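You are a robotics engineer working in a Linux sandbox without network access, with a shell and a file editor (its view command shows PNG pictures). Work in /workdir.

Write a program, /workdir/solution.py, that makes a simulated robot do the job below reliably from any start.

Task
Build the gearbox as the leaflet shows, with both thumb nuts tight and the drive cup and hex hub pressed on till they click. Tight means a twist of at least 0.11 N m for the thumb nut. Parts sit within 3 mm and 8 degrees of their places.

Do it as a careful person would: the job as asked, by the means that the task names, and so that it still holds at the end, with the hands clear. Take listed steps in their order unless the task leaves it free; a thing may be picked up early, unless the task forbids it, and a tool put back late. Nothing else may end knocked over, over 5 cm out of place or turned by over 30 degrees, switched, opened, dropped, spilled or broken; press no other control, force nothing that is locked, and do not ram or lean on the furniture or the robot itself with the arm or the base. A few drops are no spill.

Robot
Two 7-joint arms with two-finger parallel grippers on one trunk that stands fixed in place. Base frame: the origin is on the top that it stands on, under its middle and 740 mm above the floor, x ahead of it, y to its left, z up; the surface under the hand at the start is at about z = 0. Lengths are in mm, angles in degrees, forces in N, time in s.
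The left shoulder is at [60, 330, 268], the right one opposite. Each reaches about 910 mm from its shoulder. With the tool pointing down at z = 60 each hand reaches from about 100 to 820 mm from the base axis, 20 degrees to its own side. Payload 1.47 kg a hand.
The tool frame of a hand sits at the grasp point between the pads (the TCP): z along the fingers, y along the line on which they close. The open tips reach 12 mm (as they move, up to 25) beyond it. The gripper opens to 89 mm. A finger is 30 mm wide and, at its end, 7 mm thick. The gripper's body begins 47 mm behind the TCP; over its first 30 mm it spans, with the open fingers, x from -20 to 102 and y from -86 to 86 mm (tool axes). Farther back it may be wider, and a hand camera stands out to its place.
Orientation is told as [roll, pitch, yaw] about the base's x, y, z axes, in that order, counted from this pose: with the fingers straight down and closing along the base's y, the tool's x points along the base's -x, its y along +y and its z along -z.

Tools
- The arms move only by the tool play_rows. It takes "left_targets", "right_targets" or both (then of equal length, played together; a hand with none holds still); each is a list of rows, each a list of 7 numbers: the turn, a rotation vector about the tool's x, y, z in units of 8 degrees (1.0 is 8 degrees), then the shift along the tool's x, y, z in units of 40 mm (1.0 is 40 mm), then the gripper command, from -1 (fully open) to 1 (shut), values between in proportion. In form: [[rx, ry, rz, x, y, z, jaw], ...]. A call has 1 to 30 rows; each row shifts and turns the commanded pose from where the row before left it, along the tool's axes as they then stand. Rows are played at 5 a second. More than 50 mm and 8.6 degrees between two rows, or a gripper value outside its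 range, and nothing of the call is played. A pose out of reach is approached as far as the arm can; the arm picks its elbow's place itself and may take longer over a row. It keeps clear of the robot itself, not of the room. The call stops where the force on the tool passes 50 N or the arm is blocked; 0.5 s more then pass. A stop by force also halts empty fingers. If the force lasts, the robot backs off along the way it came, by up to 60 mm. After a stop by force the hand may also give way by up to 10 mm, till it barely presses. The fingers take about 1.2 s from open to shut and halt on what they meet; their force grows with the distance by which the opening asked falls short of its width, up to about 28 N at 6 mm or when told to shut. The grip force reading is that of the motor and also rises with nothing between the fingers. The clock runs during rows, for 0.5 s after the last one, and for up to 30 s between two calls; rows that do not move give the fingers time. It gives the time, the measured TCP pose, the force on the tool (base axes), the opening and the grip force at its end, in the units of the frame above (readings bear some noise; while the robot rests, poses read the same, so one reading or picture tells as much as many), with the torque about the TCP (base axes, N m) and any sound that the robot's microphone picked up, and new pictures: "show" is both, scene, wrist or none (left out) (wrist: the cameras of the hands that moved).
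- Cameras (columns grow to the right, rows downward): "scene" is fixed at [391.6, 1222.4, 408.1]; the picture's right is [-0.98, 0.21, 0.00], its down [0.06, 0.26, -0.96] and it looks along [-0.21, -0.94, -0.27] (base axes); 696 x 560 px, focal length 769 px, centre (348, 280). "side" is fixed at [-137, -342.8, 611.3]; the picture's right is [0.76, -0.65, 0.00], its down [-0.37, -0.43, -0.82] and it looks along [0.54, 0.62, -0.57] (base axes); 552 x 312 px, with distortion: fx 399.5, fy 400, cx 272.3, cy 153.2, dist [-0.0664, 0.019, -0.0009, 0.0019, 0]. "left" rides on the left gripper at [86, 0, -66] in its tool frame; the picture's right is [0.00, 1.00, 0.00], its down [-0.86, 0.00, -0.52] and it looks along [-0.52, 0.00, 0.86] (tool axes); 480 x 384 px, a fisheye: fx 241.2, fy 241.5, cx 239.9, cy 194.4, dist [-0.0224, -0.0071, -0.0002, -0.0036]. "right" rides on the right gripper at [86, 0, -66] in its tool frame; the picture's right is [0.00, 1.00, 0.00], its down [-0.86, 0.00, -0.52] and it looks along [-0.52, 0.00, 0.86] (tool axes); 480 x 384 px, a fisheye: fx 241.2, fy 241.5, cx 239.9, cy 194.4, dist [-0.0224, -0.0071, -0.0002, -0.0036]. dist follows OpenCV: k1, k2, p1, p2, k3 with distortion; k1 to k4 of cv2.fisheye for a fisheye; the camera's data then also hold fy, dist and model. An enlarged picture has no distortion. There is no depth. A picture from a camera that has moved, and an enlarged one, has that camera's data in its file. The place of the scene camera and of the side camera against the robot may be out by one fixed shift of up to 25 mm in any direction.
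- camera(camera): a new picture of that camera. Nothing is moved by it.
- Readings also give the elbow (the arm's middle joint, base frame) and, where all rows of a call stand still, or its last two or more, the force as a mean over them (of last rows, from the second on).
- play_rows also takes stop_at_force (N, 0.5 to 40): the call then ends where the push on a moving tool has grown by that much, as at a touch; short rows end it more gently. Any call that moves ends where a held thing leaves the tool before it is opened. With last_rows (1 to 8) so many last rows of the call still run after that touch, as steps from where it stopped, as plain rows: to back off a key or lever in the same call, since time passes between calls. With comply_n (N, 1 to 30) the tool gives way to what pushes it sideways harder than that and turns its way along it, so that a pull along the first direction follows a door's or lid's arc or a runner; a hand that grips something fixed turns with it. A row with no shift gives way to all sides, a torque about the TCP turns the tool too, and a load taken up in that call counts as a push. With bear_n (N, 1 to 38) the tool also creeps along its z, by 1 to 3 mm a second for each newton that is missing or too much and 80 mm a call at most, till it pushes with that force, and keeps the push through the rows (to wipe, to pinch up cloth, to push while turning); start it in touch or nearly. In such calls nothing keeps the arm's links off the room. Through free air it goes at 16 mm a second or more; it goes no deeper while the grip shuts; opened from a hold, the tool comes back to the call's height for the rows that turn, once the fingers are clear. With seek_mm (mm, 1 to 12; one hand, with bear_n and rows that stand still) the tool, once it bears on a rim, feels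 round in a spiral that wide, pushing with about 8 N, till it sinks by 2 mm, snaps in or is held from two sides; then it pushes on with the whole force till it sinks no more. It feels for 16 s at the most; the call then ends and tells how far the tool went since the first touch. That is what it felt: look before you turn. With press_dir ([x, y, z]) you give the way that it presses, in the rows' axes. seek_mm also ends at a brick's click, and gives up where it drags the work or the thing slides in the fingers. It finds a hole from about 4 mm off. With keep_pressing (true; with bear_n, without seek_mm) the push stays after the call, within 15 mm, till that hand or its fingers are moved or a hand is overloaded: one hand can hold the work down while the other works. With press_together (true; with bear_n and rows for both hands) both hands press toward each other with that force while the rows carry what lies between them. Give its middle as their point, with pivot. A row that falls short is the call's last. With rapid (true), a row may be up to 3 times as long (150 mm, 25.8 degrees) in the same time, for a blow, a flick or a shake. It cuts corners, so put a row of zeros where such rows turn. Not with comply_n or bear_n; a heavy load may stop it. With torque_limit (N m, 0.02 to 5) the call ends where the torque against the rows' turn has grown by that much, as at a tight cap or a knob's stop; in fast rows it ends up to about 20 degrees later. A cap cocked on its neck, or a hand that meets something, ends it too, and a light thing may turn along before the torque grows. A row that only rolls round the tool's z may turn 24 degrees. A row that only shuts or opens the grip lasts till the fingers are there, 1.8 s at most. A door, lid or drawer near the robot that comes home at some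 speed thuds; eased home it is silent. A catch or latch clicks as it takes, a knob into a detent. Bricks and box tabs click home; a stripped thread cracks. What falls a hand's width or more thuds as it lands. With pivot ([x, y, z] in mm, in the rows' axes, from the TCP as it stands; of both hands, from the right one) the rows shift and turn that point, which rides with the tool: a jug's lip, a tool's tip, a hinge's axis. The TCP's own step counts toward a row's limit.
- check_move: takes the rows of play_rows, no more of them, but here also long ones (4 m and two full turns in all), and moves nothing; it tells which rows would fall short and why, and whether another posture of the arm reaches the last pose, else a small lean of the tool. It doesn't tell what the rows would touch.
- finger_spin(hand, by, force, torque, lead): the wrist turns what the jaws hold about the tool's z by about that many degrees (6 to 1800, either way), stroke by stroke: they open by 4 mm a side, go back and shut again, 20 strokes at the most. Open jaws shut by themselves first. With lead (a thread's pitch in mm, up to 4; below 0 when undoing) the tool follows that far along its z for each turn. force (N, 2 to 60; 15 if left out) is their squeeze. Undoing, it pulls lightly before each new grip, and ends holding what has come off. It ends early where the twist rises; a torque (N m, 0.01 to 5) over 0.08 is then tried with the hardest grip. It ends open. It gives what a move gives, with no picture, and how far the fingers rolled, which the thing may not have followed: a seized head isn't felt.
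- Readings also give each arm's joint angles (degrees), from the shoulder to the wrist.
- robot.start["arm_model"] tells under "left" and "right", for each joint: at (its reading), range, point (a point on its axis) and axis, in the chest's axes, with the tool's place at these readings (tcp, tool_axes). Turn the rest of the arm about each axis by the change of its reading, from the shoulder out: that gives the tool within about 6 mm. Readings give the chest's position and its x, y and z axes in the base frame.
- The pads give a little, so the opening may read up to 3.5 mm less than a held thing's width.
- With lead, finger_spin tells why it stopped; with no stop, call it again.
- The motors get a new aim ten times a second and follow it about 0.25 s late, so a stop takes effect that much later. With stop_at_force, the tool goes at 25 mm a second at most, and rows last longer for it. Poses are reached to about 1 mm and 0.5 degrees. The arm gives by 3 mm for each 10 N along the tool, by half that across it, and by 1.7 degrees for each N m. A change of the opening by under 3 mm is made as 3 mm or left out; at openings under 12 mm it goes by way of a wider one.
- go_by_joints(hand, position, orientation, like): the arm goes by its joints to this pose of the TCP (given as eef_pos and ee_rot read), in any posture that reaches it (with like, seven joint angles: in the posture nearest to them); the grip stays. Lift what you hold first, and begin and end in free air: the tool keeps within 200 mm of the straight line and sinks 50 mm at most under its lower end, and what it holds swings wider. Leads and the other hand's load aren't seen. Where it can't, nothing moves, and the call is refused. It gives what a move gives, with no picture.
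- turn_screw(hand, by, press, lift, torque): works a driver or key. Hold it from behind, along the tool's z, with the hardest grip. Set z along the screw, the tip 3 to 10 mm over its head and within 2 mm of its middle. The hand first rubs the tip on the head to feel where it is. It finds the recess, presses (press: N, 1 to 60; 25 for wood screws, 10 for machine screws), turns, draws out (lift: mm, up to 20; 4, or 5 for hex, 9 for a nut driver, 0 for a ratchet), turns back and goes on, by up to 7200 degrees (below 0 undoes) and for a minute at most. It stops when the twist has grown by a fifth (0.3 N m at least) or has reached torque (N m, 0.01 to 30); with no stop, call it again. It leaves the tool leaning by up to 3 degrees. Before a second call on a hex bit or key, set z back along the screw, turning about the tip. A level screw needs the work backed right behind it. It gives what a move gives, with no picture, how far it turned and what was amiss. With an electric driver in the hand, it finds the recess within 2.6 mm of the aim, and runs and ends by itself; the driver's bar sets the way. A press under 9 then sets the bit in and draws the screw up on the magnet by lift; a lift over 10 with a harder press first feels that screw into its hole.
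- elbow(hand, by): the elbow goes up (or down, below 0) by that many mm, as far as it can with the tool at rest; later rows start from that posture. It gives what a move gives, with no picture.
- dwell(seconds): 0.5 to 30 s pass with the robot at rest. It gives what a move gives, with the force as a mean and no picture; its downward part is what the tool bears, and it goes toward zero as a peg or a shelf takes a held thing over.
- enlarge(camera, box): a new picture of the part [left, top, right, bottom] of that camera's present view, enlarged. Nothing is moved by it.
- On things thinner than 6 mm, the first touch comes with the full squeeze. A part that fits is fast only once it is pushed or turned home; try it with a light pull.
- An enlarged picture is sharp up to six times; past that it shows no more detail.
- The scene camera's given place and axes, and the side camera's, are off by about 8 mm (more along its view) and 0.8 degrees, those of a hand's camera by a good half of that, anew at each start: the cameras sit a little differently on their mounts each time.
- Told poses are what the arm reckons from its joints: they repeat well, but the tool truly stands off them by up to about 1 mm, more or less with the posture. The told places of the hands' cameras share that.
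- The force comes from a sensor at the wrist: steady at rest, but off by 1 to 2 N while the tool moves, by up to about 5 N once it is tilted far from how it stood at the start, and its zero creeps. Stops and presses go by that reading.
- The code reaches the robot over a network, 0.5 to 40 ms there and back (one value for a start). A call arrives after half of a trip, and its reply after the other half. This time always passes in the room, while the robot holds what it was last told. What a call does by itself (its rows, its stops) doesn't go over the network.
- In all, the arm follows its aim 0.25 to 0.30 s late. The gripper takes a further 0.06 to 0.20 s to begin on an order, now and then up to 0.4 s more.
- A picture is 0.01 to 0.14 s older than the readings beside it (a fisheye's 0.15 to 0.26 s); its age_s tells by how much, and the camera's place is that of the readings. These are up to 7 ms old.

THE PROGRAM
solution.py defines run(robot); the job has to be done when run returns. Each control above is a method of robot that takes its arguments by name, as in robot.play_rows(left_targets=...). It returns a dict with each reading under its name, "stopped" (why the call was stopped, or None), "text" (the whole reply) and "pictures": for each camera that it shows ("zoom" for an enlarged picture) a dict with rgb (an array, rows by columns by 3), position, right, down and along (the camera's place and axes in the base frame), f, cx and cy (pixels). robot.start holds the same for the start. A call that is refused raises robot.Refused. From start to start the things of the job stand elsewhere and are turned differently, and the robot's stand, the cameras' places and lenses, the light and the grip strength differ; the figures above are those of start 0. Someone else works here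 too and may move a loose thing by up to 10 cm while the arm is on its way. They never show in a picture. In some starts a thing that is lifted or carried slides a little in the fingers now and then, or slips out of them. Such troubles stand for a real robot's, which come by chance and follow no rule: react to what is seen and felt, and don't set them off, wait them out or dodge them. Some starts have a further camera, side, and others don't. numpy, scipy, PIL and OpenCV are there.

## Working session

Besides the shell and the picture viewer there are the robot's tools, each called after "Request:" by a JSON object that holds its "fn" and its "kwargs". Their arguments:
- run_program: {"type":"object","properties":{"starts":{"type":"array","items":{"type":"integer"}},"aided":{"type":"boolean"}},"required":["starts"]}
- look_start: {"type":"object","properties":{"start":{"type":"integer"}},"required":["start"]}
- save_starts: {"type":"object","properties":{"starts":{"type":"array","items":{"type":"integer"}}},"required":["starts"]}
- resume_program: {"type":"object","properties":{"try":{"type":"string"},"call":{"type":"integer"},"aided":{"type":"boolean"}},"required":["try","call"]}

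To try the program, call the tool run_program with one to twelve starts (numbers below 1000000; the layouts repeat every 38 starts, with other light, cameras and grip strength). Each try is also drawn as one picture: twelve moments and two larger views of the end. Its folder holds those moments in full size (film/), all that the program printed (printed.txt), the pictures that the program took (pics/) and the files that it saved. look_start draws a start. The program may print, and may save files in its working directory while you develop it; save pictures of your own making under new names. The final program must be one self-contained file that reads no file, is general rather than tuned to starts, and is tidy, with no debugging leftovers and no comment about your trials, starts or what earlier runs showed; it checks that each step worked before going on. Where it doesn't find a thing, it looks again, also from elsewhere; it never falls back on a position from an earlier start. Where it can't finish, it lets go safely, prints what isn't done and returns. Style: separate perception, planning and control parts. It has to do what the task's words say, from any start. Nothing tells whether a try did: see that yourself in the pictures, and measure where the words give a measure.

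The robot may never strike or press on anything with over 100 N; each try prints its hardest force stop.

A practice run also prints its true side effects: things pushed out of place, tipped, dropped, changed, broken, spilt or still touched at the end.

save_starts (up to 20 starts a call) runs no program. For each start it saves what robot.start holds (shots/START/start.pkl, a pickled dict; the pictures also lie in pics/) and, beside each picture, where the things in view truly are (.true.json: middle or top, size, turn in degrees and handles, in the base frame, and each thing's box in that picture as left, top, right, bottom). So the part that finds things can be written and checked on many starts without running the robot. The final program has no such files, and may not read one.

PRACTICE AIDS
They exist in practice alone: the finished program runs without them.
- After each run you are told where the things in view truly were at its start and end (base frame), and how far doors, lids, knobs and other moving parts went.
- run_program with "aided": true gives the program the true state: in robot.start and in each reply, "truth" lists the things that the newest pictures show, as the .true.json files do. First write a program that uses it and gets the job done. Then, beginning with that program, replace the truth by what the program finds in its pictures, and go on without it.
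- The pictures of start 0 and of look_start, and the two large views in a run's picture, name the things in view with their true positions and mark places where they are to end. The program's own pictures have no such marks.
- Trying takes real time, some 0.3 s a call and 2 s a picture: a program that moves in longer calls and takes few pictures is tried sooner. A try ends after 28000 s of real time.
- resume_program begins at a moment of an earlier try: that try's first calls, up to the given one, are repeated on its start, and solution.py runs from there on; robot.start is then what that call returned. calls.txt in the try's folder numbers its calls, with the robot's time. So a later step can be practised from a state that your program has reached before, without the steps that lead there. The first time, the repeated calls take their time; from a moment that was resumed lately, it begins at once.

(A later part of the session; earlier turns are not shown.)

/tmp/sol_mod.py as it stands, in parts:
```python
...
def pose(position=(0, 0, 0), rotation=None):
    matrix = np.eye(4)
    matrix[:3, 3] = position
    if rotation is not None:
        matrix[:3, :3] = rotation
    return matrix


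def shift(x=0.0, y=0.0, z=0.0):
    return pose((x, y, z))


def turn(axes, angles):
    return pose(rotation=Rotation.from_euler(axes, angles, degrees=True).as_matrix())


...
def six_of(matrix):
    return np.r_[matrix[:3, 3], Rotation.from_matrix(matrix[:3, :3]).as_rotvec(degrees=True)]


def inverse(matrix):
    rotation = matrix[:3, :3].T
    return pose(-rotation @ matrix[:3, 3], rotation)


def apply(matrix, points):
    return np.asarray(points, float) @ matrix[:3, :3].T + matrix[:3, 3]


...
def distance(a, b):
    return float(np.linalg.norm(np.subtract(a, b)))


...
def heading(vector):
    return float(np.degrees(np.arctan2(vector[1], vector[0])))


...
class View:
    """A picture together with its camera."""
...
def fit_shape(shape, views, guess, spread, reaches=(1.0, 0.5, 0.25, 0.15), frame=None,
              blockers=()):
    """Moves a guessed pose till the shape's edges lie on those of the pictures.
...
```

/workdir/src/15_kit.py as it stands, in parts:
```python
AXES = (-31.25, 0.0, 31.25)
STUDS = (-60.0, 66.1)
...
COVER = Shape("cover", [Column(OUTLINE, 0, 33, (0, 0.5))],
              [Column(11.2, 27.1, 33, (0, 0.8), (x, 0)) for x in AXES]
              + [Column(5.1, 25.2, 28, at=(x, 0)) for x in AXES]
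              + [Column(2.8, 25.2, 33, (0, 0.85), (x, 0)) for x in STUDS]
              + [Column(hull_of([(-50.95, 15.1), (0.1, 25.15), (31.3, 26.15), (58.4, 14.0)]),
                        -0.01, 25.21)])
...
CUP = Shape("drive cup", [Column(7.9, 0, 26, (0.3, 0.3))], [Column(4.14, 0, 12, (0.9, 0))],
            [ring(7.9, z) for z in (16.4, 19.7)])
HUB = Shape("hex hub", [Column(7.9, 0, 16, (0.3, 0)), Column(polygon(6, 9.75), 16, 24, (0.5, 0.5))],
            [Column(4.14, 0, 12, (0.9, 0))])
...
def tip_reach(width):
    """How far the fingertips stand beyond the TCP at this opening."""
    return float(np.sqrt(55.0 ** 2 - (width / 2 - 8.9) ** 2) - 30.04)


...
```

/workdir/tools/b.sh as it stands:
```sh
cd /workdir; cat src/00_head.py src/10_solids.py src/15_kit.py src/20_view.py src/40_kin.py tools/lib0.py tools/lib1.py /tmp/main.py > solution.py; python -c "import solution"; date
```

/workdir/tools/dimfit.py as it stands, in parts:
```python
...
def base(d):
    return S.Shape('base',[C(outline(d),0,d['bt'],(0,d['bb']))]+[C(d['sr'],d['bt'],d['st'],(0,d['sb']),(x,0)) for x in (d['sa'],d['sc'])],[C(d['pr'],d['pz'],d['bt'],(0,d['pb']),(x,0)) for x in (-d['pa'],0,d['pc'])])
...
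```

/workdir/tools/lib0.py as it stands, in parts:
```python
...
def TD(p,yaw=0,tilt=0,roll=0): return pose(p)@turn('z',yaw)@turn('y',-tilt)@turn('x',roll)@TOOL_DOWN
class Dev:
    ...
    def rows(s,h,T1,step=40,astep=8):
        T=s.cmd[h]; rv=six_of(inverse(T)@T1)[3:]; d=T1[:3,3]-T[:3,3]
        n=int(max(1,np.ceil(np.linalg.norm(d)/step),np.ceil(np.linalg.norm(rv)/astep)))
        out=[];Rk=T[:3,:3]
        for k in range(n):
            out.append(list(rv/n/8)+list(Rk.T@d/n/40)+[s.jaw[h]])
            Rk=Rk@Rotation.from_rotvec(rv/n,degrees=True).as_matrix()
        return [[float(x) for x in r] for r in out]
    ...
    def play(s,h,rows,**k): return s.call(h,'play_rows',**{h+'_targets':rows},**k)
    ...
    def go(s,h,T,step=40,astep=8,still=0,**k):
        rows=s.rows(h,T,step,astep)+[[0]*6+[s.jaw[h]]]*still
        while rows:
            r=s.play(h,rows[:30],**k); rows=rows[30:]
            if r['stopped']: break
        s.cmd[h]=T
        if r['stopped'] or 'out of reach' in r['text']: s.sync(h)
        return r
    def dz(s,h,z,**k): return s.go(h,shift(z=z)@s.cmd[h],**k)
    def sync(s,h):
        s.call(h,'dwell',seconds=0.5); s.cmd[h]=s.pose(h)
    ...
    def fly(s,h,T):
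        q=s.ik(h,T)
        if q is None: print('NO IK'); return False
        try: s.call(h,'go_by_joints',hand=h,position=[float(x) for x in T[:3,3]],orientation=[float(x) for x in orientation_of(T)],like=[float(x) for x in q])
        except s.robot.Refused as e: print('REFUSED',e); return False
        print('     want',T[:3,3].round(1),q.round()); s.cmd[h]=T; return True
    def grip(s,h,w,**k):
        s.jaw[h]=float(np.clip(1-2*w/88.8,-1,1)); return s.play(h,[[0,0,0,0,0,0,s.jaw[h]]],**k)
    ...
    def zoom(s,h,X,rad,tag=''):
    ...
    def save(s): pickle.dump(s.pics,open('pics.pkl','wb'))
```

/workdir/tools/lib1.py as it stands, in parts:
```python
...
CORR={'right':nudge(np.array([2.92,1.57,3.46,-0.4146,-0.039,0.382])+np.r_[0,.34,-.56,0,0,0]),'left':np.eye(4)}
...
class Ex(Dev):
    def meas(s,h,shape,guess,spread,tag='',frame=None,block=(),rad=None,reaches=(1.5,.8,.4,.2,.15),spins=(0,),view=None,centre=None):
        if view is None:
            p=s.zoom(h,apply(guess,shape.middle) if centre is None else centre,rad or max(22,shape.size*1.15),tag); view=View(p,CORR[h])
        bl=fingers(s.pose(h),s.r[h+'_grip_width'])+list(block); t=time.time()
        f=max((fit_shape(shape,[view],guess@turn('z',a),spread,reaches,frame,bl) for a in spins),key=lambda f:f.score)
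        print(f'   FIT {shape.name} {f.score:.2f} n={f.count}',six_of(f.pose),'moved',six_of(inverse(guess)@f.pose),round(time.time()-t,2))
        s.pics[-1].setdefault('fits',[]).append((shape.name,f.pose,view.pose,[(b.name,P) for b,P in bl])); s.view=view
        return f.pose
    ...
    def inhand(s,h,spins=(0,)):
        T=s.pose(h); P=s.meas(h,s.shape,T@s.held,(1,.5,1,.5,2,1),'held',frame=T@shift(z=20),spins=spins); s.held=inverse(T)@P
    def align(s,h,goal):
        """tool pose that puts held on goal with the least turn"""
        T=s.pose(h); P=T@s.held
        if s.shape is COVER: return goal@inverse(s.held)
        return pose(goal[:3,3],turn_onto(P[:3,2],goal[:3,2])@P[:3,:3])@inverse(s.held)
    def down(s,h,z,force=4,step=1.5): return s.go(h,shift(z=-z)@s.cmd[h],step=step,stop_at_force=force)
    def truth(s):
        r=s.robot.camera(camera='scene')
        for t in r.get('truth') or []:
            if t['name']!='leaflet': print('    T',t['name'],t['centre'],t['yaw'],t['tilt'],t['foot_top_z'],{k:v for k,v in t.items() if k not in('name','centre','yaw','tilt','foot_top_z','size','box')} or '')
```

```bash
cd /workdir && cat tools/pm.py && python tools/pm.py runs/015_start9 4 400 12-23
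```

```text
import sys,pickle
from PIL import Image, ImageDraw
import numpy as np
def sheet(ims,out,cols=4,size=None,labels=None,gain=1.0):
    ims=[Image.fromarray(np.clip(np.asarray(i,float)*gain,0,255).astype(np.uint8)) for i in ims]
    if size: ims=[i.resize((size,int(i.height*size/i.width)),Image.LANCZOS) for i in ims]
    w=max(i.width for i in ims);h=max(i.height for i in ims); rows=(len(ims)+cols-1)//cols
    M=Image.new('RGB',(w*cols,h*rows)); d=ImageDraw.Draw(M)
    for k,i in enumerate(ims):
        M.paste(i,((k%cols)*w,(k//cols)*h))
        if labels: d.text(((k%cols)*w+3,(k//cols)*h+3),str(labels[k]),fill=(255,255,0))
    M.save(out)
if __name__=='__main__':
    P=pickle.load(open(sys.argv[1]+'/pics.pkl','rb')); cols=int(sys.argv[2]); size=int(sys.argv[3]) or None
    idx=[]
    for a in sys.argv[4:]:
        idx+=list(range(int(a.split('-')[0]),int(a.split('-')[1])+1)) if '-' in a else [int(a)]
    idx=[i for i in idx if i<len(P)]
    sheet([P[i]['rgb'] for i in idx],'/workdir/v/a.png',cols,size,[f"{i} {P[i]['tag']}" for i in idx],1.3)
```

View /workdir/v/a.png

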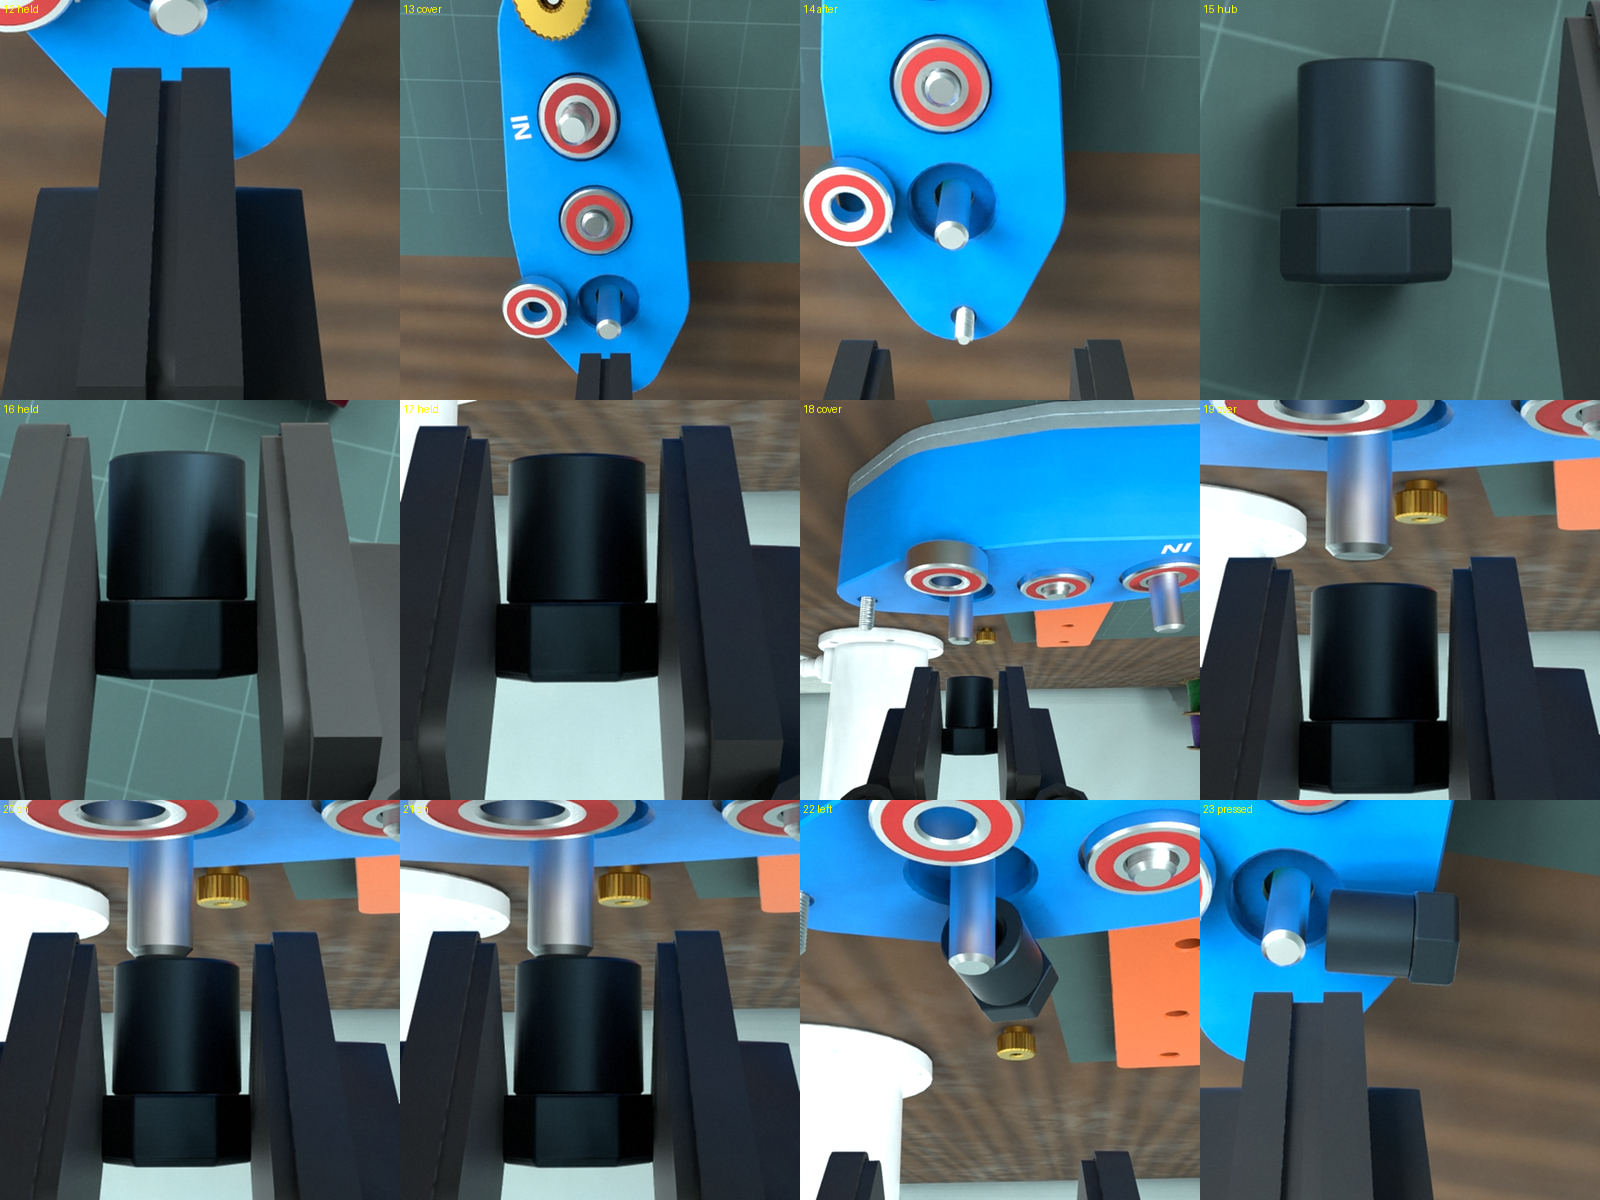

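```bash
cd /workdir
sed -i 's/Column(11.2, 27.1, 33/Column(11.2, 28, 33/' src/15_kit.py
cat > /tmp/main.py <<'E'
def run(robot):
    import sys; sys.stdout=open('log.txt','w',buffering=1)
    d=Ex(robot); h='right'
    try: job(d,h)
    finally: d.save()
def corner(P,yaw,tilt,w):
    T=TD([0,0,0],yaw,tilt); T[:3,3]=np.array(P)-T[:3,:3]@[12*np.sign(tilt),0,tip_reach(w)-4]; return T
def cover(d,h,Cv,at):
    Cv=d.meas(h,COVER,Cv,(2,2,.5,.2,.2,2),'cover',rad=60,centre=apply(Cv,at),reaches=(3,2,1.2,.6,.3,.2,.15),block=[(d.shape,d.pose(h)@d.held)] if hasattr(d,'held') else [])
    return Cv
def cap(d,h,Cv,shape,P,x,a,w,head):
    ay=heading(P[:3,2]); d.grip(h,34); G=corner([*apply(P,[0,0,a])[:2],5.5],ay,-45,w)
    d.fly(h,shift(z=100)@G); d.go(h,shift(z=30)@G,still=2); P=d.meas(h,shape,P,(2,2,.5,2,2,5),'cap',reaches=(3,2,1.2,.6,.3,.2,.15))
    G=corner([*apply(P,[0,0,a])[:2],5.5],heading(P[:3,2]),-45,w); d.go(h,G,step=15); d.grip(h,0); d.held=inverse(d.pose(h))@P; d.shape=shape; d.w=w
    d.dz(h,100,still=2); d.inhand(h,spins=(0,15,30,45) if shape is HUB else (0,))
    goal=Cv@shift(x,0,50.5); T=goal@inverse(d.held); T=pose(goal[:3,3])@turn('z',head-heading(-T[:3,2]))@pose(-goal[:3,3])@T
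    d.fly(h,shift(z=70)@T); d.go(h,shift(z=10)@T,still=2); d.inhand(h)
    if d.r[h+'_grip_width']<10: return Cv
    Cv=cover(d,h,Cv,[x*.7,0,33])
    goal=Cv@shift(x,0,50.5); T=d.align(h,goal); d.go(h,shift(z=3)@T,still=2); d.zoom(h,goal[:3,3],25,'over')
    for f in (3,6):
        d.down(h,16,f,1.5); print('   AT',six_of(inverse(goal)@d.pose(h)@d.held)); d.zoom(h,goal[:3,3],25,'on')
    if shape is CUP:
        for f in (10,15,20,25):
            r=d.down(h,10,f,1); print('   AT',six_of(inverse(goal)@d.pose(h)@d.held))
            if 'click' in r['text']: break
    d.grip(h,30); d.dz(h,35,still=1); d.zoom(h,goal[:3,3],35,'left'); d.truth(); del d.held
    if shape is CUP: return Cv
    d.dz(h,50); d.grip(h,0); d.fly(h,TD([*goal[:2,3],150],189)); d.go(h,TD([*goal[:2,3],60.5+24+25],189)); d.down(h,20,3,2)
    for f in (8,14,20,26,32):
        r=d.down(h,12,f,1.2)
        if 'click' in r['text']: break
    d.dz(h,40,still=2); d.zoom(h,goal[:3,3],35,'pressed'); d.truth(); d.dz(h,40)
    return Cv
def job(d,h):
    Cv=pose([228.1,-89.7,10.1])@turn('z',-170.7); z=47.6; l='left'
    d.grip(l,20); H=corner(apply(Cv,[STUDS[1],0,39]),100,-50,5)
    d.fly(l,shift(0,60,60)@H); d.go(l,shift(0,0,25)@H); d.go(l,H,step=10); d.grip(l,0)
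    Cv=d.meas(h,COVER,Cv,(1,1,.5,.2,.2,1),'cover',rad=55,centre=apply(Cv,[-40,0,33]))
    c=apply(Cv,[STUDS[0],0,0]); y0=340; N=11; A=23.9
    T=TD([*c[:2],z+7+24.9],y0)
    try: d.play(h,[[0,0,-151/4/8,0,0,0,d.jaw[h]]]*4,rapid=True); print('RAPID OK')
    except d.robot.Refused as e:
        print('RAPID',e); d.play(h,[[0,0,-151/7/8,0,0,0,d.jaw[h]]]*7)
    d.cmd[h]=d.cmd[h]@turn('z',-151)
    d.go(h,T,step=8,still=1); op=1-2*23/88.8
    for k in range(12):
        print('STROKE',k)
        r=d.play(h,[[0]*6+[1]]+[[0,0,A/8,0,0,A*.8/360/40,1]]*N+[[0]*6+[op]]+[[0,0,-A/8,0,0,0,op]]*N,torque_limit=.1); d.jaw[h]=1
        if r['stopped']: break
    d.sync(h); d.truth()
    for lim in (.05,.1,.15,.2):
        r=d.play(h,[[0,0,2/8,0,0,0,1]]*6,torque_limit=lim); d.sync(h)
        if 'crack' in r['text']: break
    d.grip(h,25); d.sync(h); d.dz(h,25); d.grip(l,20); d.dz(l,40); d.fly(l,TD([400,270,300],180)); d.dz(h,30)
    d.fly(h,TD([*c[:2],130],189)); d.sync(h); Cv=cover(d,h,Cv,[-20,0,33]); d.dz(h,20)
    print('HUB')
    P=np.array([[0.49,0.84,0.23,364.34],[0.1,0.22,-0.97,-80.95],[-0.87,0.5,0.03,8.0],[0,0,0,1]]); P[:3,:3]=Rotation.from_matrix(P[:3,:3]).as_matrix()
    Cv=cap(d,h,Cv,HUB,P,AXES[2],19,18,80)
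    print('CUP')
    d.fly(h,TD([380-30,-44,110],180)); d.sync(h); p=d.zoom(h,[380,-44,8],25,'cup'); v=View(p,CORR[h])
    fits=[fit_shape(CUP,[v],pose([380,-44,7.9])@turn('z',a)@turn('y',90)@shift(z=-13),(1,1,.3,.5,.5,10),(2,1,.5,.25,.15)) for a in range(0,360,30)]
    print([(a,round(f.score,2)) for a,f in zip(range(0,360,30),fits)])
    P=max(fits,key=lambda f:f.score).pose; print(P)
    Cv=cap(d,h,Cv,CUP,P,AXES[0],19,16,80)
E
sh tools/b.sh
```

```text
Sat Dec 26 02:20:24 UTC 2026
```

Request:
{"fn": "resume_program", "kwargs": {"try": "012_start9", "call": 196, "aided": true}}

```text
start 9: the program ran to its end; ended at 334 s after 81 calls; force stops 0; side effects: none; picture: runs/016_start9/film.png
truly, at the start (base frame, mm): gearbox base middle [222.0, -91.0, 27.0], turned -171.0 degrees; skate bearing middle [301.0, 124.0, 17.0], turned -73.0 degrees; skate bearing middle [313.0, 84.0, 17.0], turned -73.0 degrees; skate bearing middle [325.0, 44.0, 17.0], turned -73.0 degrees; skate bearing middle [341.0, 136.0, 17.0], turned -73.0 degrees; skate bearing middle [353.0, 96.0, 17.0], turned -73.0 degrees; skate bearing middle [365.0, 56.0, 17.0], turned -73.0 degrees; input gear middle [325.0, -223.0, 28.0], turned -73.0 degrees; cluster gear middle [478.0, -115.0, 21.0], turned -44.0 degrees; output gear middle [389.0, -299.0, 28.0], turned 9.0 degrees; gearbox cover middle [176.0, 76.0, 16.0], turned 126.0 degrees; thumb nut middle [328.0, -327.0, 7.0], turned 175.0 degrees; thumb nut middle [174.0, -298.0, 7.0], turned 23.0 degrees; drive cup middle [380.0, -44.0, 8.0], turned -11.0 degrees; hex hub middle [367.0, -92.0, 8.0], turned 14.0 degrees; leaflet middle [630.0, -69.0, 133.0], turned -90.0 degrees
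truly, at the end (base frame, mm): gearbox base middle [232.0, -92.0, 27.0], turned -172.0 degrees; skate bearing middle [301.0, 124.0, 17.0], turned -74.0 degrees; skate bearing middle [341.0, 136.0, 17.0], turned -74.0 degrees; skate bearing middle [353.0, 95.0, 17.0], turned -74.0 degrees; input gear middle [265.0, -87.0, 33.0], turned -71.0 degrees; cluster gear middle [235.0, -91.0, 26.0], turned -45.0 degrees; output gear middle [204.0, -96.0, 33.0], turned 8.0 degrees; gearbox cover middle [232.0, -92.0, 26.0], turned -172.0 degrees; thumb nut middle [294.0, -83.0, 52.0], turned 154.0 degrees; thumb nut middle [174.0, -298.0, 7.0], turned 23.0 degrees; drive cup middle [265.0, -87.0, 60.0], turned 67.0 degrees; hex hub middle [414.0, -60.0, 12.0], turned -162.0 degrees; bearing rack middle [333.0, 89.0, 9.0], turned -74.0 degrees; gear rack middle [245.0, -255.0, 6.0], turned -90.0 degrees; rod end middle [360.0, 380.0, 27.0], turned -90.0 degrees; peg stand middle [360.0, 380.0, 9.0], turned -90.0 degrees
```

```bash
cd /workdir; cut -c1-250 runs/016_start9/log.txt | grep -v "rack\|rod end\|peg stand\|skate\| gear" ; python tools/pm.py runs/016_start9 5 320 0-30
```

```text
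 play_r t=210.7 (1.9) l [463.0, 4.8, 345.4] [0.0, -0.1, 0.0] F [0.05, -0.08, -0.06] T [0.01, 0.01, 0.0] w 20.0 0.0 q   
 go_by_ t=215.6 (6.5) l [161.6, -31.9, 131.4] [-0.2, 49.9, 99.9] F [-0.1, 3.8, -2.7] T [-0.69, -0.06, -0.08] w 20.0 0.0 q [49, -22, 33, 162, 148, 16, -141]  
     want [161.5 -32.4 131.5] [  51.  -22.   30.  161.  149.   15. -143.]
 play_r t=216.6 (1.3) l [161.4, -92.6, 96.7] [-0.1, 49.9, 100.0] F [0.0, 4.1, -2.8] T [-0.72, -0.06, -0.1] w 20.0 0.1 q   
 play_r t=217.8 (1.6) l [161.3, -92.4, 71.2] [0.0, 50.0, 100.0] F [-0.5, 4.1, -2.7] T [-0.71, -0.09, -0.05] w 20.0 0.0 q   
 play_r t=219.1 (4.1) l [161.2, -92.4, 71.2] [0.0, 50.0, 100.0] F [-0.33, 3.92, -2.66] T [-0.71, -0.08, -0.06] w 4.8 26.2 q   
  pic 0 cover 650.6
   FIT cover 0.52 n=1049 [ 227.96  -89.77    9.92   -0.03    0.01 -170.72] moved [ 0.15  0.05 -0.18 -0.01 -0.02 -0.02] 0.14
RAPID row 1 steps farther than a row can; nothing moved
 play_r t=221.3 (9.4) r [288.2, -79.5, 109.2] [-0.4, 0.7, -19.8] F [0.0, 0.4, 0.5] T [-0.07, 0.0, 0.01] w 23.6 0.1 q   
 play_r t=222.8 (8.0) r [287.0, -80.4, 80.3] [-0.3, 0.2, -19.8] F [0.2, 0.6, 0.4] T [-0.09, 0.01, 0.01] w 23.6 0.1 q   
STROKE 0
 play_r t=228.8 (36.3) r [287.4, -80.1, 78.8] [-0.1, -0.3, -19.8] F [0.1, 0.2, 0.4] T [-0.03, 0.0, 0.01] w 22.8 0.1 q   
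STROKE 1
 play_r t=235.0 (35.4) r [287.7, -80.7, 77.4] [-0.2, -0.1, -19.8] F [-0.4, 0.3, 0.6] T [-0.04, -0.06, 0.01] w 22.8 0.0 q   
STROKE 2
 play_r t=240.9 (34.6) r [287.8, -80.2, 76.8] [-0.2, 0.0, -19.6] F [0.0, 0.7, 0.6] T [-0.11, -0.01, 0.01] w 22.8 0.1 q   
STROKE 3
 play_r t=247.2 (37.2) r [287.1, -80.7, 75.1] [0.0, 0.0, -20.0] F [-0.5, 0.2, 0.9] T [-0.04, -0.06, 0.02] w 22.8 0.0 q   
STROKE 4
 play_r t=248.8 (9.3) r [287.6, -80.2, 75.1] [0.0, 0.2, -34.2] F [-0.1, 0.1, 0.9] T [-0.04, -0.06, -0.01] w 18.0 28.0 q  STOP:stopped in row 4 (right hand): the torque grew by the amount asked; the commanded pose is now the measured one ['stopped in 
 dwell t=249.8 (4.9) r [287.6, -80.2, 75.1] [0.0, 0.2, -34.4] F [0.0, 0.05, 0.95] T [-0.04, -0.06, 0.02] w 18.0 28.3 q   
    T thumb nut [287.0, -80.0, 52.0] -157.0 0 [45.0, 58.0] 
    T thumb nut [174.0, -298.0, 7.0] 23.0 0 [0.0, 13.0] 
    T drive cup [380.0, -44.0, 8.0] -11.0 90 [0.0, 16.0] 
    T hex hub [367.0, -92.0, 8.0] 14.0 88 [0.0, 17.0] 
 play_r t=251.5 (9.1) r [287.5, -80.2, 75.1] [0.0, 0.1, -46.2] F [0.0, 0.3, 0.9] T [-0.06, -0.02, 0.03] w 18.0 27.5 q   
 dwell t=252.6 (3.5) r [287.5, -80.2, 75.1] [0.0, 0.1, -46.2] F [-0.23, 0.44, 0.88] T [-0.09, -0.04, 0.02] w 18.0 27.8 q   
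 play_r t=254.3 (9.4) r [287.5, -80.3, 75.0] [0.0, 0.2, -58.3] F [-0.1, 0.3, 0.6] T [-0.07, -0.03, 0.02] w 18.0 27.5 q   
 dwell t=255.3 (4.1) r [287.5, -80.3, 75.0] [0.0, 0.2, -58.2] F [-0.22, 0.32, 0.59] T [-0.05, -0.04, 0.01] w 18.0 28.1 q   
 play_r t=257.1 (8.4) r [287.4, -80.3, 75.0] [0.0, 0.2, -70.4] F [0.0, 0.5, 1.0] T [-0.05, 0.01, 0.01] w 18.0 28.4 q   
 dwell t=258.1 (3.4) r [287.4, -80.3, 75.0] [0.0, 0.2, -70.4] F [-0.01, 0.34, 1.05] T [-0.07, 0.01, 0.01] w 18.0 27.9 q   
 play_r t=259.9 (7.8) r [287.4, -80.3, 75.0] [0.0, 0.2, -82.3] F [0.1, 0.2, 0.8] T [-0.06, -0.02, 0.02] w 18.0 28.0 q   
 dwell t=260.9 (3.9) r [287.4, -80.3, 75.0] [0.0, 0.2, -82.3] F [0.02, 0.14, 0.7] T [-0.03, -0.03, 0.01] w 18.0 28.1 q   
 play_r t=261.8 (3.8) r [287.4, -80.3, 75.0] [0.0, 0.2, -82.3] F [0.0, 0.23, 0.62] T [-0.04, -0.02, 0.01] w 24.8 0.0 q   
 dwell t=262.9 (3.8) r [287.4, -80.3, 75.0] [0.0, 0.2, -82.3] F [-0.03, 0.24, 0.6] T [-0.03, -0.02, 0.01] w 24.8 0.0 q   
 play_r t=263.6 (2.8) r [287.0, -80.1, 100.1] [0.0, 0.2, -82.3] F [0.1, 0.2, 0.1] T [-0.04, 0.02, 0.01] w 24.8 0.0 q   
 play_r t=264.8 (2.8) l [161.3, -91.9, 71.1] [0.1, 50.1, 100.1] F [-0.04, 3.92, -2.78] T [-0.7, -0.06, -0.09] w 20.0 0.0 q   
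 play_r t=265.6 (1.0) l [161.3, -91.5, 111.1] [0.1, 50.2, 100.2] F [-0.1, 3.9, -2.6] T [-0.69, -0.06, -0.08] w 20.0 0.0 q   
 go_by_ t=270.3 (6.1) l [399.8, 270.6, 300.8] [-0.2, 0.0, -179.8] F [0.0, -0.1, -0.3] T [0.02, 0.0, 0.0] w 20.0 0.0 q [9, -26, 1, 130, 0, 76, 10]  
     want [400. 270. 300.] [ 10. -26.   0. 130.   0.  76.  10.]
 play_r t=271.2 (1.3) r [287.5, -80.1, 130.5] [0.0, 0.2, -82.3] F [-0.5, 0.1, 1.0] T [-0.02, -0.11, 0.0] w 24.8 0.1 q   
 go_by_ t=273.8 (2.9) r [287.0, -79.5, 130.0] [0.1, 0.1, -170.8] F [-0.1, 0.5, 0.8] T [-0.08, -0.04, 0.01] w 24.8 0.1 q [49, -17, -1, 152, -1, 45, 39]  
     want [287.2 -80.1 130. ] [ 48. -17.   0. 152.  -0.  45.  39.]
 dwell t=274.8 (1.2) r [287.1, -79.5, 130.1] [0.1, 0.2, -170.8] F [-0.03, 0.4, 0.74] T [-0.05, -0.02, 0.02] w 24.8 0.0 q   
  pic 1 cover 707.4
   FIT cover 0.54 n=1100 [ 227.93  -90.06    9.82   -0.07    0.04 -171.2 ] moved [ 0.07  0.29 -0.1  -0.02 -0.02 -0.48] 0.19
 play_r t=275.8 (1.0) r [286.9, -80.6, 150.2] [0.1, 0.2, -170.7] F [-0.3, 0.3, 0.9] T [-0.06, -0.06, 0.01] w 24.8 0.0 q   
HUB
 play_r t=276.7 (1.6) r [287.1, -80.4, 150.1] [0.1, 0.2, -170.9] F [-0.26, 0.6, 0.89] T [-0.1, -0.05, 0.01] w 34.0 0.1 q   
 go_by_ t=280.8 (5.2) r [371.0, -105.1, 128.7] [-0.2, 44.9, -76.6] F [-0.1, -0.1, 1.4] T [-0.16, -0.07, 0.01] w 34.0 0.1 q [20, -5, -5, 147, 59, 55, -132]  
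     want [ 370.3 -105.6  128.8] [  15.   -5.    0.  147.   59.   55. -132.]
 play_r t=282.2 (2.0) r [370.2, -105.2, 58.7] [-0.3, 44.8, -76.6] F [0.07, -0.11, 0.52] T [-0.09, -0.07, -0.01] w 34.0 0.1 q   
  pic 2 cap 1582.9
   FIT hex hub 0.85 n=212 [363.65 -82.01   7.81  72.3   54.06 -36.84] moved [-0.27 -0.91  0.86  0.01 -0.27 -0.01] 0.02
 play_r t=283.4 (1.4) r [369.6, -106.6, 29.3] [-0.3, 44.9, -76.6] F [-0.2, -0.1, 1.1] T [-0.14, -0.08, 0.01] w 34.0 0.0 q   
 play_r t=284.8 (1.8) r [369.4, -106.4, 29.1] [-0.3, 44.9, -76.6] F [-0.3, -0.1, 1.11] T [-0.13, -0.08, 0.0] w 19.6 27.9 q   
 play_r t=286.3 (2.3) r [369.6, -106.6, 128.8] [-0.2, 44.9, -76.6] F [-0.75, -0.23, 1.52] T [-0.08, -0.09, -0.03] w 19.6 28.0 q   
  pic 3 held 1273.3
   FIT hex hub 0.81 n=206 [363.28 -82.06 107.41  72.55  54.15 -37.07] moved [-0.21 -0.55 -0.28  0.24  0.12 -0.21] 0.06
 go_by_ t=288.0 (2.9) r [303.4, -65.2, 127.9] [-0.3, 29.8, -72.2] F [0.0, -0.5, 0.5] T [0.0, -0.05, 0.01] w 0.0 22.6 q [30, -16, 5, 155, 48, 42, -110] STOP:stopped (right hand): the held thing left the tool; the commanded pose is now the measured one
     want [201.1 -74.5 156.2] [ 68.   8.   0. 123.  -8.  92.  -9.]
 play_r t=289.4 (2.0) r [286.3, -10.8, 111.0] [-0.2, 30.2, -72.1] F [0.19, 0.55, 0.66] T [-0.1, 0.01, 0.06] w 0.0 23.0 q   
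  pic 4 held 1277.1
   FIT hex hub 0.00 n=0 [279.99   7.21  83.88  58.51  47.33 -36.31] moved [0. 0. 0. 0. 0. 0.] 0.0
CUP
 go_by_ t=293.1 (4.3) r [350.4, -43.9, 110.0] [0.0, 0.1, 179.9] F [-0.3, 0.2, 0.9] T [-0.04, -0.05, 0.03] w 0.0 22.5 q [34, -1, 11, 140, 0, 42, 44]  
     want [350. -44. 110.] [ 45.  -1.   0. 140.  -0.  41.  45.]
 dwell t=294.1 (0.9) r [350.2, -43.9, 110.0] [0.0, 0.0, 180.0] F [-0.21, 0.08, 0.93] T [-0.04, -0.04, 0.02] w 0.0 22.6 q   
  pic 5 cup 1585.8
[(0, 0.28), (30, 0.13), (60, 0.13), (90, 0.16), (120, 0.13), (150, 0.15), (180, 0.2), (210, 0.1), (240, 0.13), (270, 0.15), (300, 0.1), (330, 0.17)]
[[ -0.     0.08   1.   367.43]
 [  0.     1.    -0.08 -42.85]
 [ -1.     0.    -0.     7.89]
 [  0.     0.     0.     1.  ]]
 play_r t=295.6 (1.6) r [350.2, -43.9, 109.9] [0.0, 0.0, 180.0] F [-0.16, 0.09, 0.95] T [-0.05, -0.02, 0.02] w 34.0 0.0 q   
 go_by_ t=300.3 (6.0) r [392.7, -44.8, 128.8] [0.3, 45.0, -4.0] F [0.9, 0.7, 1.3] T [-0.11, -0.08, 0.12] w 34.0 0.0 q [29, 31, -1, 96, 23, 94, -155]  
     want [392.7 -44.7 128.8] [  28.   31.    0.   96.   22.   93. -154.]
 play_r t=301.6 (1.8) r [392.5, -45.2, 59.4] [0.2, 45.0, -4.1] F [0.6, 0.33, 0.47] T [-0.06, -0.09, 0.06] w 34.0 0.0 q   
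  pic 6 cap 1585.8
   FIT drive cup 0.72 n=201 [368.44 -40.88   7.61   8.1   89.61  -8.11] moved [ 0.28  2.04  0.85  6.02 -0.14 -0.  ] 0.02
 play_r t=302.8 (1.3) r [393.2, -44.8, 30.3] [-0.1, 45.0, -10.4] F [-0.6, -0.2, 6.3] T [-0.15, -0.17, 0.03] w 34.0 0.9 q   
 play_r t=304.2 (2.4) r [392.9, -45.6, 29.3] [-0.1, 45.0, -10.4] F [0.43, -0.07, 2.31] T [-0.05, -0.03, 0.06] w 15.6 28.0 q   
 play_r t=305.8 (3.5) r [393.2, -45.3, 129.1] [-0.1, 45.0, -10.4] F [0.35, 0.45, 1.34] T [-0.1, -0.06, 0.12] w 15.6 27.6 q   
  pic 7 held 1273.3
   FIT drive cup 0.55 n=113 [368.17 -40.74 107.38   8.02  89.17  -8.2 ] moved [ 0.03 -0.26 -0.53  0.02 -0.45 -0.06] 0.01
 go_by_ t=309.7 (10.2) r [262.9, -64.2, 156.0] [0.2, -44.3, -100.0] F [0.2, 1.0, 0.5] T [-0.05, -0.01, 0.0] w 15.6 28.0 q [60, 14, 2, 115, -13, 94, -13]  
     want [262.6 -64.1 155.9] [ 62.  14.   0. 115. -12.  94. -14.]
 play_r t=311.1 (3.3) r [262.1, -64.0, 96.1] [0.2, -44.3, -100.0] F [0.53, 1.56, -0.01] T [-0.08, 0.01, -0.01] w 15.6 27.1 q   
  pic 8 held 1277.1
   FIT drive cup 0.60 n=112 [258.4  -85.65  69.74  -0.46  -0.79 -99.93] moved [ 0.56 -0.03 -0.65  0.11 -0.89 -0.08] 0.01
  pic 9 cover 463.3
   FIT cover 0.71 n=902 [ 228.45  -90.47    9.35    0.08    0.03 -171.25] moved [-0.45  0.48 -0.47  0.01  0.1  -0.05] 0.15
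 play_r t=312.4 (3.4) r [263.4, -64.4, 90.0] [0.2, -43.7, -100.0] F [0.22, 1.13, 0.32] T [-0.03, -0.02, 0.02] w 15.6 27.5 q   
  pic 10 over 1192.1
 play_r t=314.4 (6.9) r [263.1, -64.0, 83.3] [0.2, -43.8, -100.0] F [0.3, 1.5, 1.3] T [-0.13, 0.01, 0.0] w 15.6 27.8 q  STOP:stopped in row 7 (right hand): the force on the tool changed by as much as was asked; the commanded pose now lies on the row'
 dwell t=315.4 (3.0) r [263.2, -64.0, 83.3] [0.2, -43.7, -100.0] F [0.25, 1.47, 1.29] T [-0.11, 0.01, 0.01] w 15.6 28.0 q   
   AT [-0.3  -0.32 -3.17  0.31 -0.03 71.32]
  pic 11 on 1172.6
 play_r t=316.9 (5.5) r [263.1, -64.4, 80.8] [0.2, -43.7, -100.0] F [0.2, 1.1, -0.5] T [-0.08, 0.01, 0.0] w 15.6 27.5 q  STOP:stopped in row 5 (right hand): the force on the tool changed by as much as was asked; the commanded pose now lies on the row
 dwell t=317.9 (2.4) r [263.2, -64.1, 81.1] [0.2, -43.7, -100.0] F [0.26, 1.11, -0.42] T [-0.06, 0.0, 0.0] w 15.6 28.0 q   
   AT [-0.28 -0.22 -5.37  0.31 -0.03 71.32]
  pic 12 on 1164.6
 play_r t=320.5 (10.3) r [263.4, -63.5, 76.1] [0.1, -43.7, -100.0] F [0.1, 1.3, 1.3] T [-0.08, 0.05, -0.03] w 15.6 28.5 q  STOP:stopped in row 10 (right hand): the force on the tool changed by as much as was asked; the commanded pose now lies on the 
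 dwell t=321.5 (2.8) r [263.4, -64.5, 76.5] [0.2, -43.6, -100.0] F [0.27, 1.52, 0.86] T [-0.01, 0.03, -0.04] w 15.6 28.4 q   
   AT [ -0.43   0.16 -10.     0.25   0.06  71.32]
 play_r t=323.9 (6.8) r [263.5, -64.1, 74.3] [0.2, -43.7, -100.1] F [0.0, 1.3, 0.2] T [-0.01, -0.03, 0.02] w 15.6 27.8 q  STOP:stopped in row 9 (right hand): the force on the tool changed by as much as was asked; the commanded pose now lies on the ro
 dwell t=324.9 (2.3) r [263.4, -64.1, 74.5] [0.2, -43.7, -100.1] F [-0.07, 1.32, 0.11] T [-0.02, -0.03, 0.03] w 15.6 28.3 q   
   AT [ -0.44  -0.2  -11.97   0.31  -0.03  71.22]
 play_r t=327.5 (7.5) r [263.7, -63.8, 73.3] [-0.1, -43.6, -100.0] F [-0.3, 1.1, 3.9] T [-0.08, -0.06, -0.01] w 15.6 28.1 q  STOP:stopped in row 10 (right hand): the force on the tool changed by as much as was asked; the commanded pose now lies on th
 dwell t=328.5 (4.2) r [263.7, -63.7, 73.2] [0.1, -43.6, -100.1] F [-0.28, 0.62, 3.82] T [-0.07, -0.1, 0.01] w 15.6 27.8 q   
   AT [ -0.75  -0.61 -13.31   0.19   0.01  71.15]
 play_r t=331.2 (11.2) r [263.6, -63.3, 73.0] [0.5, -43.6, -100.6] F [0.0, 1.7, 2.7] T [-0.06, -0.07, 0.01] w 15.6 28.1 q  STOP:stopped in row 10 (right hand): the force on the tool changed by as much as was asked; the commanded pose now lies on the 
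 dwell t=332.2 (5.0) r [263.6, -63.7, 73.1] [0.0, -43.5, -99.7] F [0.01, 1.86, 3.86] T [-0.05, -0.1, -0.01] w 15.6 27.6 q   
   AT [ -0.76  -0.64 -13.44   0.06   0.06  71.48]
 play_r t=333.4 (3.1) r [262.4, -64.0, 73.0] [0.1, -43.5, -99.8] F [-0.8, 1.39, 3.5] T [-0.08, -0.07, -0.02] w 29.6 0.0 q   
 play_r t=334.4 (1.2) r [262.8, -64.7, 107.5] [0.0, -43.5, -99.7] F [0.2, 0.8, 0.4] T [-0.03, 0.0, -0.02] w 30.0 0.2 q   
  pic 13 left 873.5
    T thumb nut [294.0, -83.0, 52.0] 154.0 0 [45.0, 58.0] 
    T thumb nut [174.0, -298.0, 7.0] 23.0 0 [0.0, 13.0] 
    T drive cup [265.0, -87.0, 60.0] 67.0 1 [47.0, 73.0] 
    T hex hub [414.0, -60.0, 12.0] -162.0 180 [0.0, 24.0] 
```

View /workdir/v/a.png

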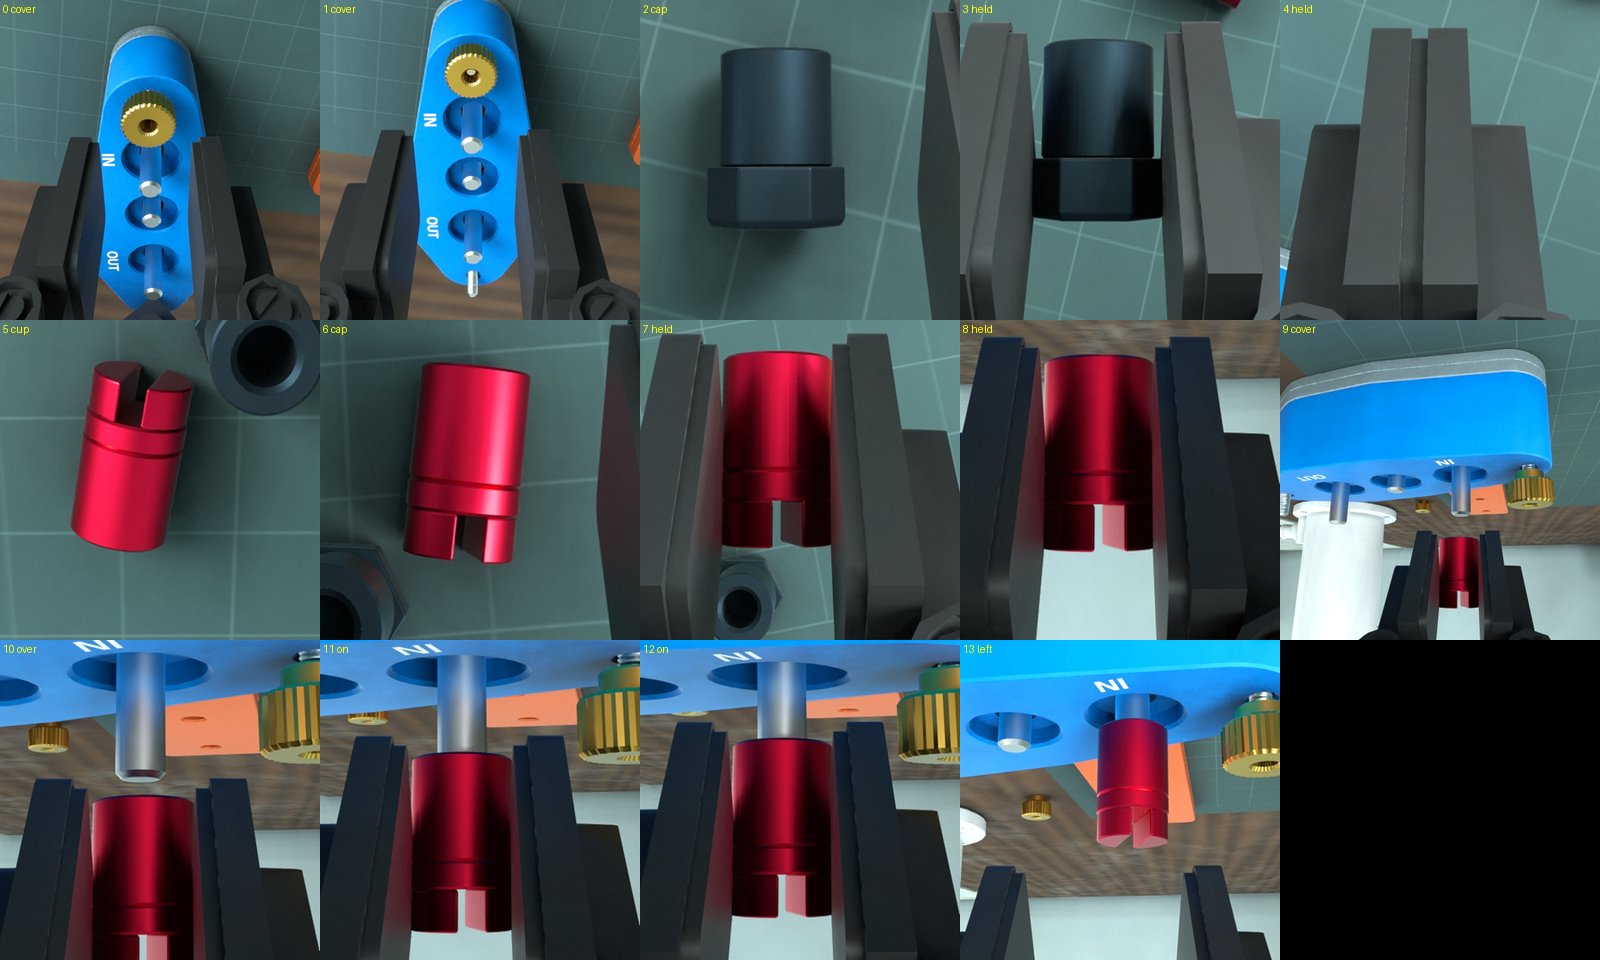

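```bash
cd /workdir && grep -n -i "heard\|click" runs/016_start9/log.txt | cut -c1-100; grep -n "STOP" runs/016_start9/log.txt | sed 's/.*STOP//' | cut -c1-420; sed -n 195,215p runs/016_start9/calls.txt | cut -c1-150; tail -22 runs/016_start9/calls.txt | cut -c1-150
```

```text
:stopped in row 4 (right hand): the torque grew by the amount asked; the commanded pose is now the measured one ['stopped in row 4 (right hand): the torque grew by the amount asked; the commanded pose is now the measured one']
:stopped (right hand): the held thing left the tool; the commanded pose is now the measured one ['stopped (right hand): the held thing left the tool; the commanded pose is now the measured one']
:stopped in row 7 (right hand): the force on the tool changed by as much as was asked; the commanded pose now lies on the row's line, as far along as the tool got ["stopped in row 7 (right hand): the force on the tool changed by as much as was asked; the commanded pose now lies on the row's line, as far along as the tool got"]
:stopped in row 5 (right hand): the force on the tool changed by as much as was asked; the commanded pose now lies on the row's line, as far along as the tool got ["stopped in row 5 (right hand): the force on the tool changed by as much as was asked; the commanded pose now lies on the row's line, as far along as the tool got"]
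:stopped in row 10 (right hand): the force on the tool changed by as much as was asked; the commanded pose now lies on the row's line, as far along as the tool got ["stopped in row 10 (right hand): the force on the tool changed by as much as was asked; the commanded pose now lies on the row's line, as far along as the tool got"]
:stopped in row 9 (right hand): the force on the tool changed by as much as was asked; the commanded pose now lies on the row's line, as far along as the tool got ["stopped in row 9 (right hand): the force on the tool changed by as much as was asked; the commanded pose now lies on the row's line, as far along as the tool got"]
:stopped in row 10 (right hand): the force on the tool changed by as much as was asked; the commanded pose now lies on the row's line, as far along as the tool got ["stopped in row 10 (right hand): the force on the tool changed by as much as was asked; the commanded pose now lies on the row's line, as far along as the tool got"]
:stopped in row 10 (right hand): the force on the tool changed by as much as was asked; the commanded pose now lies on the row's line, as far along as the tool got ["stopped in row 10 (right hand): the force on the tool changed by as much as was asked; the commanded pose now lies on the row's line, as far along as the tool got"]
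195 208.8 s enlarge
196 208.9 s enlarge
197 210.7 s play_rows
198 215.6 s go_by_joints
199 216.6 s play_rows
200 217.8 s play_rows
201 219.1 s play_rows
202 219.2 s enlarge
203 221.3 s play_rows
204 222.8 s play_rows
205 228.8 s play_rows
206 235.0 s play_rows
207 240.9 s play_rows
208 247.2 s play_rows
209 248.8 s play_rows
210 249.8 s dwell
211 249.8 s camera
212 251.5 s play_rows
213 252.6 s dwell
214 254.3 s play_rows
215 255.3 s dwell
255 311.1 s enlarge
256 311.1 s enlarge
257 312.4 s play_rows
258 312.4 s enlarge
259 314.4 s play_rows
260 315.4 s dwell
261 315.4 s enlarge
262 316.9 s play_rows
263 317.9 s dwell
264 317.9 s enlarge
265 320.5 s play_rows
266 321.5 s dwell
267 323.9 s play_rows
268 324.9 s dwell
269 327.5 s play_rows
270 328.5 s dwell
271 331.2 s play_rows
272 332.2 s dwell
273 333.4 s play_rows
274 334.4 s play_rows
275 334.4 s enlarge
276 334.4 s camera
```

```bash
cd /workdir && cat > /tmp/main.py <<'E'
def run(robot):
    import sys; sys.stdout=open('log.txt','w',buffering=1)
    d=Ex(robot); h='right'
    try: job(d,h)
    finally: d.save()
def corner(P,yaw,tilt,w):
    T=TD([0,0,0],yaw,tilt); T[:3,3]=np.array(P)-T[:3,:3]@[12*np.sign(tilt),0,tip_reach(w)-4]; return T
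def cover(d,h,Cv,at):
    return d.meas(h,COVER,Cv,(2,2,.5,.2,.2,2),'cover',rad=60,centre=apply(Cv,at),reaches=(3,2,1.2,.6,.3,.2,.15))
def job(d,h):
    Cv=pose([234.7,-91.3,10])@turn('z',-172); l='left'
    d.dz(h,50); d.grip(h,0); c=apply(Cv,[AXES[0],0,0]); d.fly(h,TD([*c[:2],150],189)); d.sync(h); Cv=cover(d,h,Cv,[-20,0,33]); c=apply(Cv,[AXES[0],0,0])
    d.meas(h,CUP,Cv@shift(AXES[0],0,37),(.3,.3,1,.3,.3,.1),'cup')
    d.go(h,TD([*c[:2],73+24.3+3],189)); d.down(h,6,3,1.5)
    for f in (10,18,26,32,38):
        r=d.play(h,[[0]*6+[1]]*5,bear_n=f)
        if 'click' in r['text']: break
    print(r['text'])
    d.sync(h); d.dz(h,40,still=2); d.truth(); d.grip(h,24)
    d.grip(l,20); H=corner(apply(Cv,[STUDS[1],0,39]),100,-50,5)
    d.fly(l,shift(0,60,60)@H); d.go(l,shift(0,0,25)@H); d.go(l,H,step=10); d.grip(l,0)
    Cv=cover(d,h,Cv,[-40,0,33])
    c=apply(Cv,[STUDS[0],0,0]); y0=340; N=11; A=23.9; z=45
    d.go(h,TD([*c[:2],130],189))
    d.play(h,[[0,0,-151/7/8,0,0,0,d.jaw[h]]]*7); d.cmd[h]=d.cmd[h]@turn('z',-151)
    T=TD([*c[:2],z+6.5+24.9],y0)
    d.go(h,T,step=20,still=1); op=1-2*23/88.8; n=N
    for k in range(7):
        print('STROKE',k)
        r=d.play(h,[[0]*6+[1]]*2+[[0,0,A/8,0,0,A*.8/360/40,1]]*N,torque_limit=.12); d.jaw[h]=1
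        back=(y0-r[h+'_ee_rot'][2])%360
        if r['stopped']:
            d.sync(h); r=d.play(h,[[0,0,3/8,0,0,0,1]]*4,torque_limit=.12); d.sync(h)
            if r['stopped']: break
            back=(y0-r[h+'_ee_rot'][2])%360
        z-=back*.8/360; n=int(back/23.9)+1
        d.play(h,[[0]*6+[op]]+[[0,0,-back/n/8,0,0,0,op]]*n); d.jaw[h]=op; d.cmd[h]=d.pose(h)
        T=TD([*c[:2],z+6.5+24.9],y0)
        if distance(T[:3,3],d.pose(h)[:3,3])>1: d.go(h,T)
    d.truth()
    for k in range(8):
        r=d.play(h,[[0,0,1.5/8,0,0,0,1]]+[[0]*6+[1]]*2)
        if 'crack' in r['text']: break
    r=d.play(h,[[0,0,5/8,0,0,0,1]]*4+[[0]*6+[1]]*2); d.truth()
E
sh tools/b.sh
```

```text
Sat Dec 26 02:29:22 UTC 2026
```

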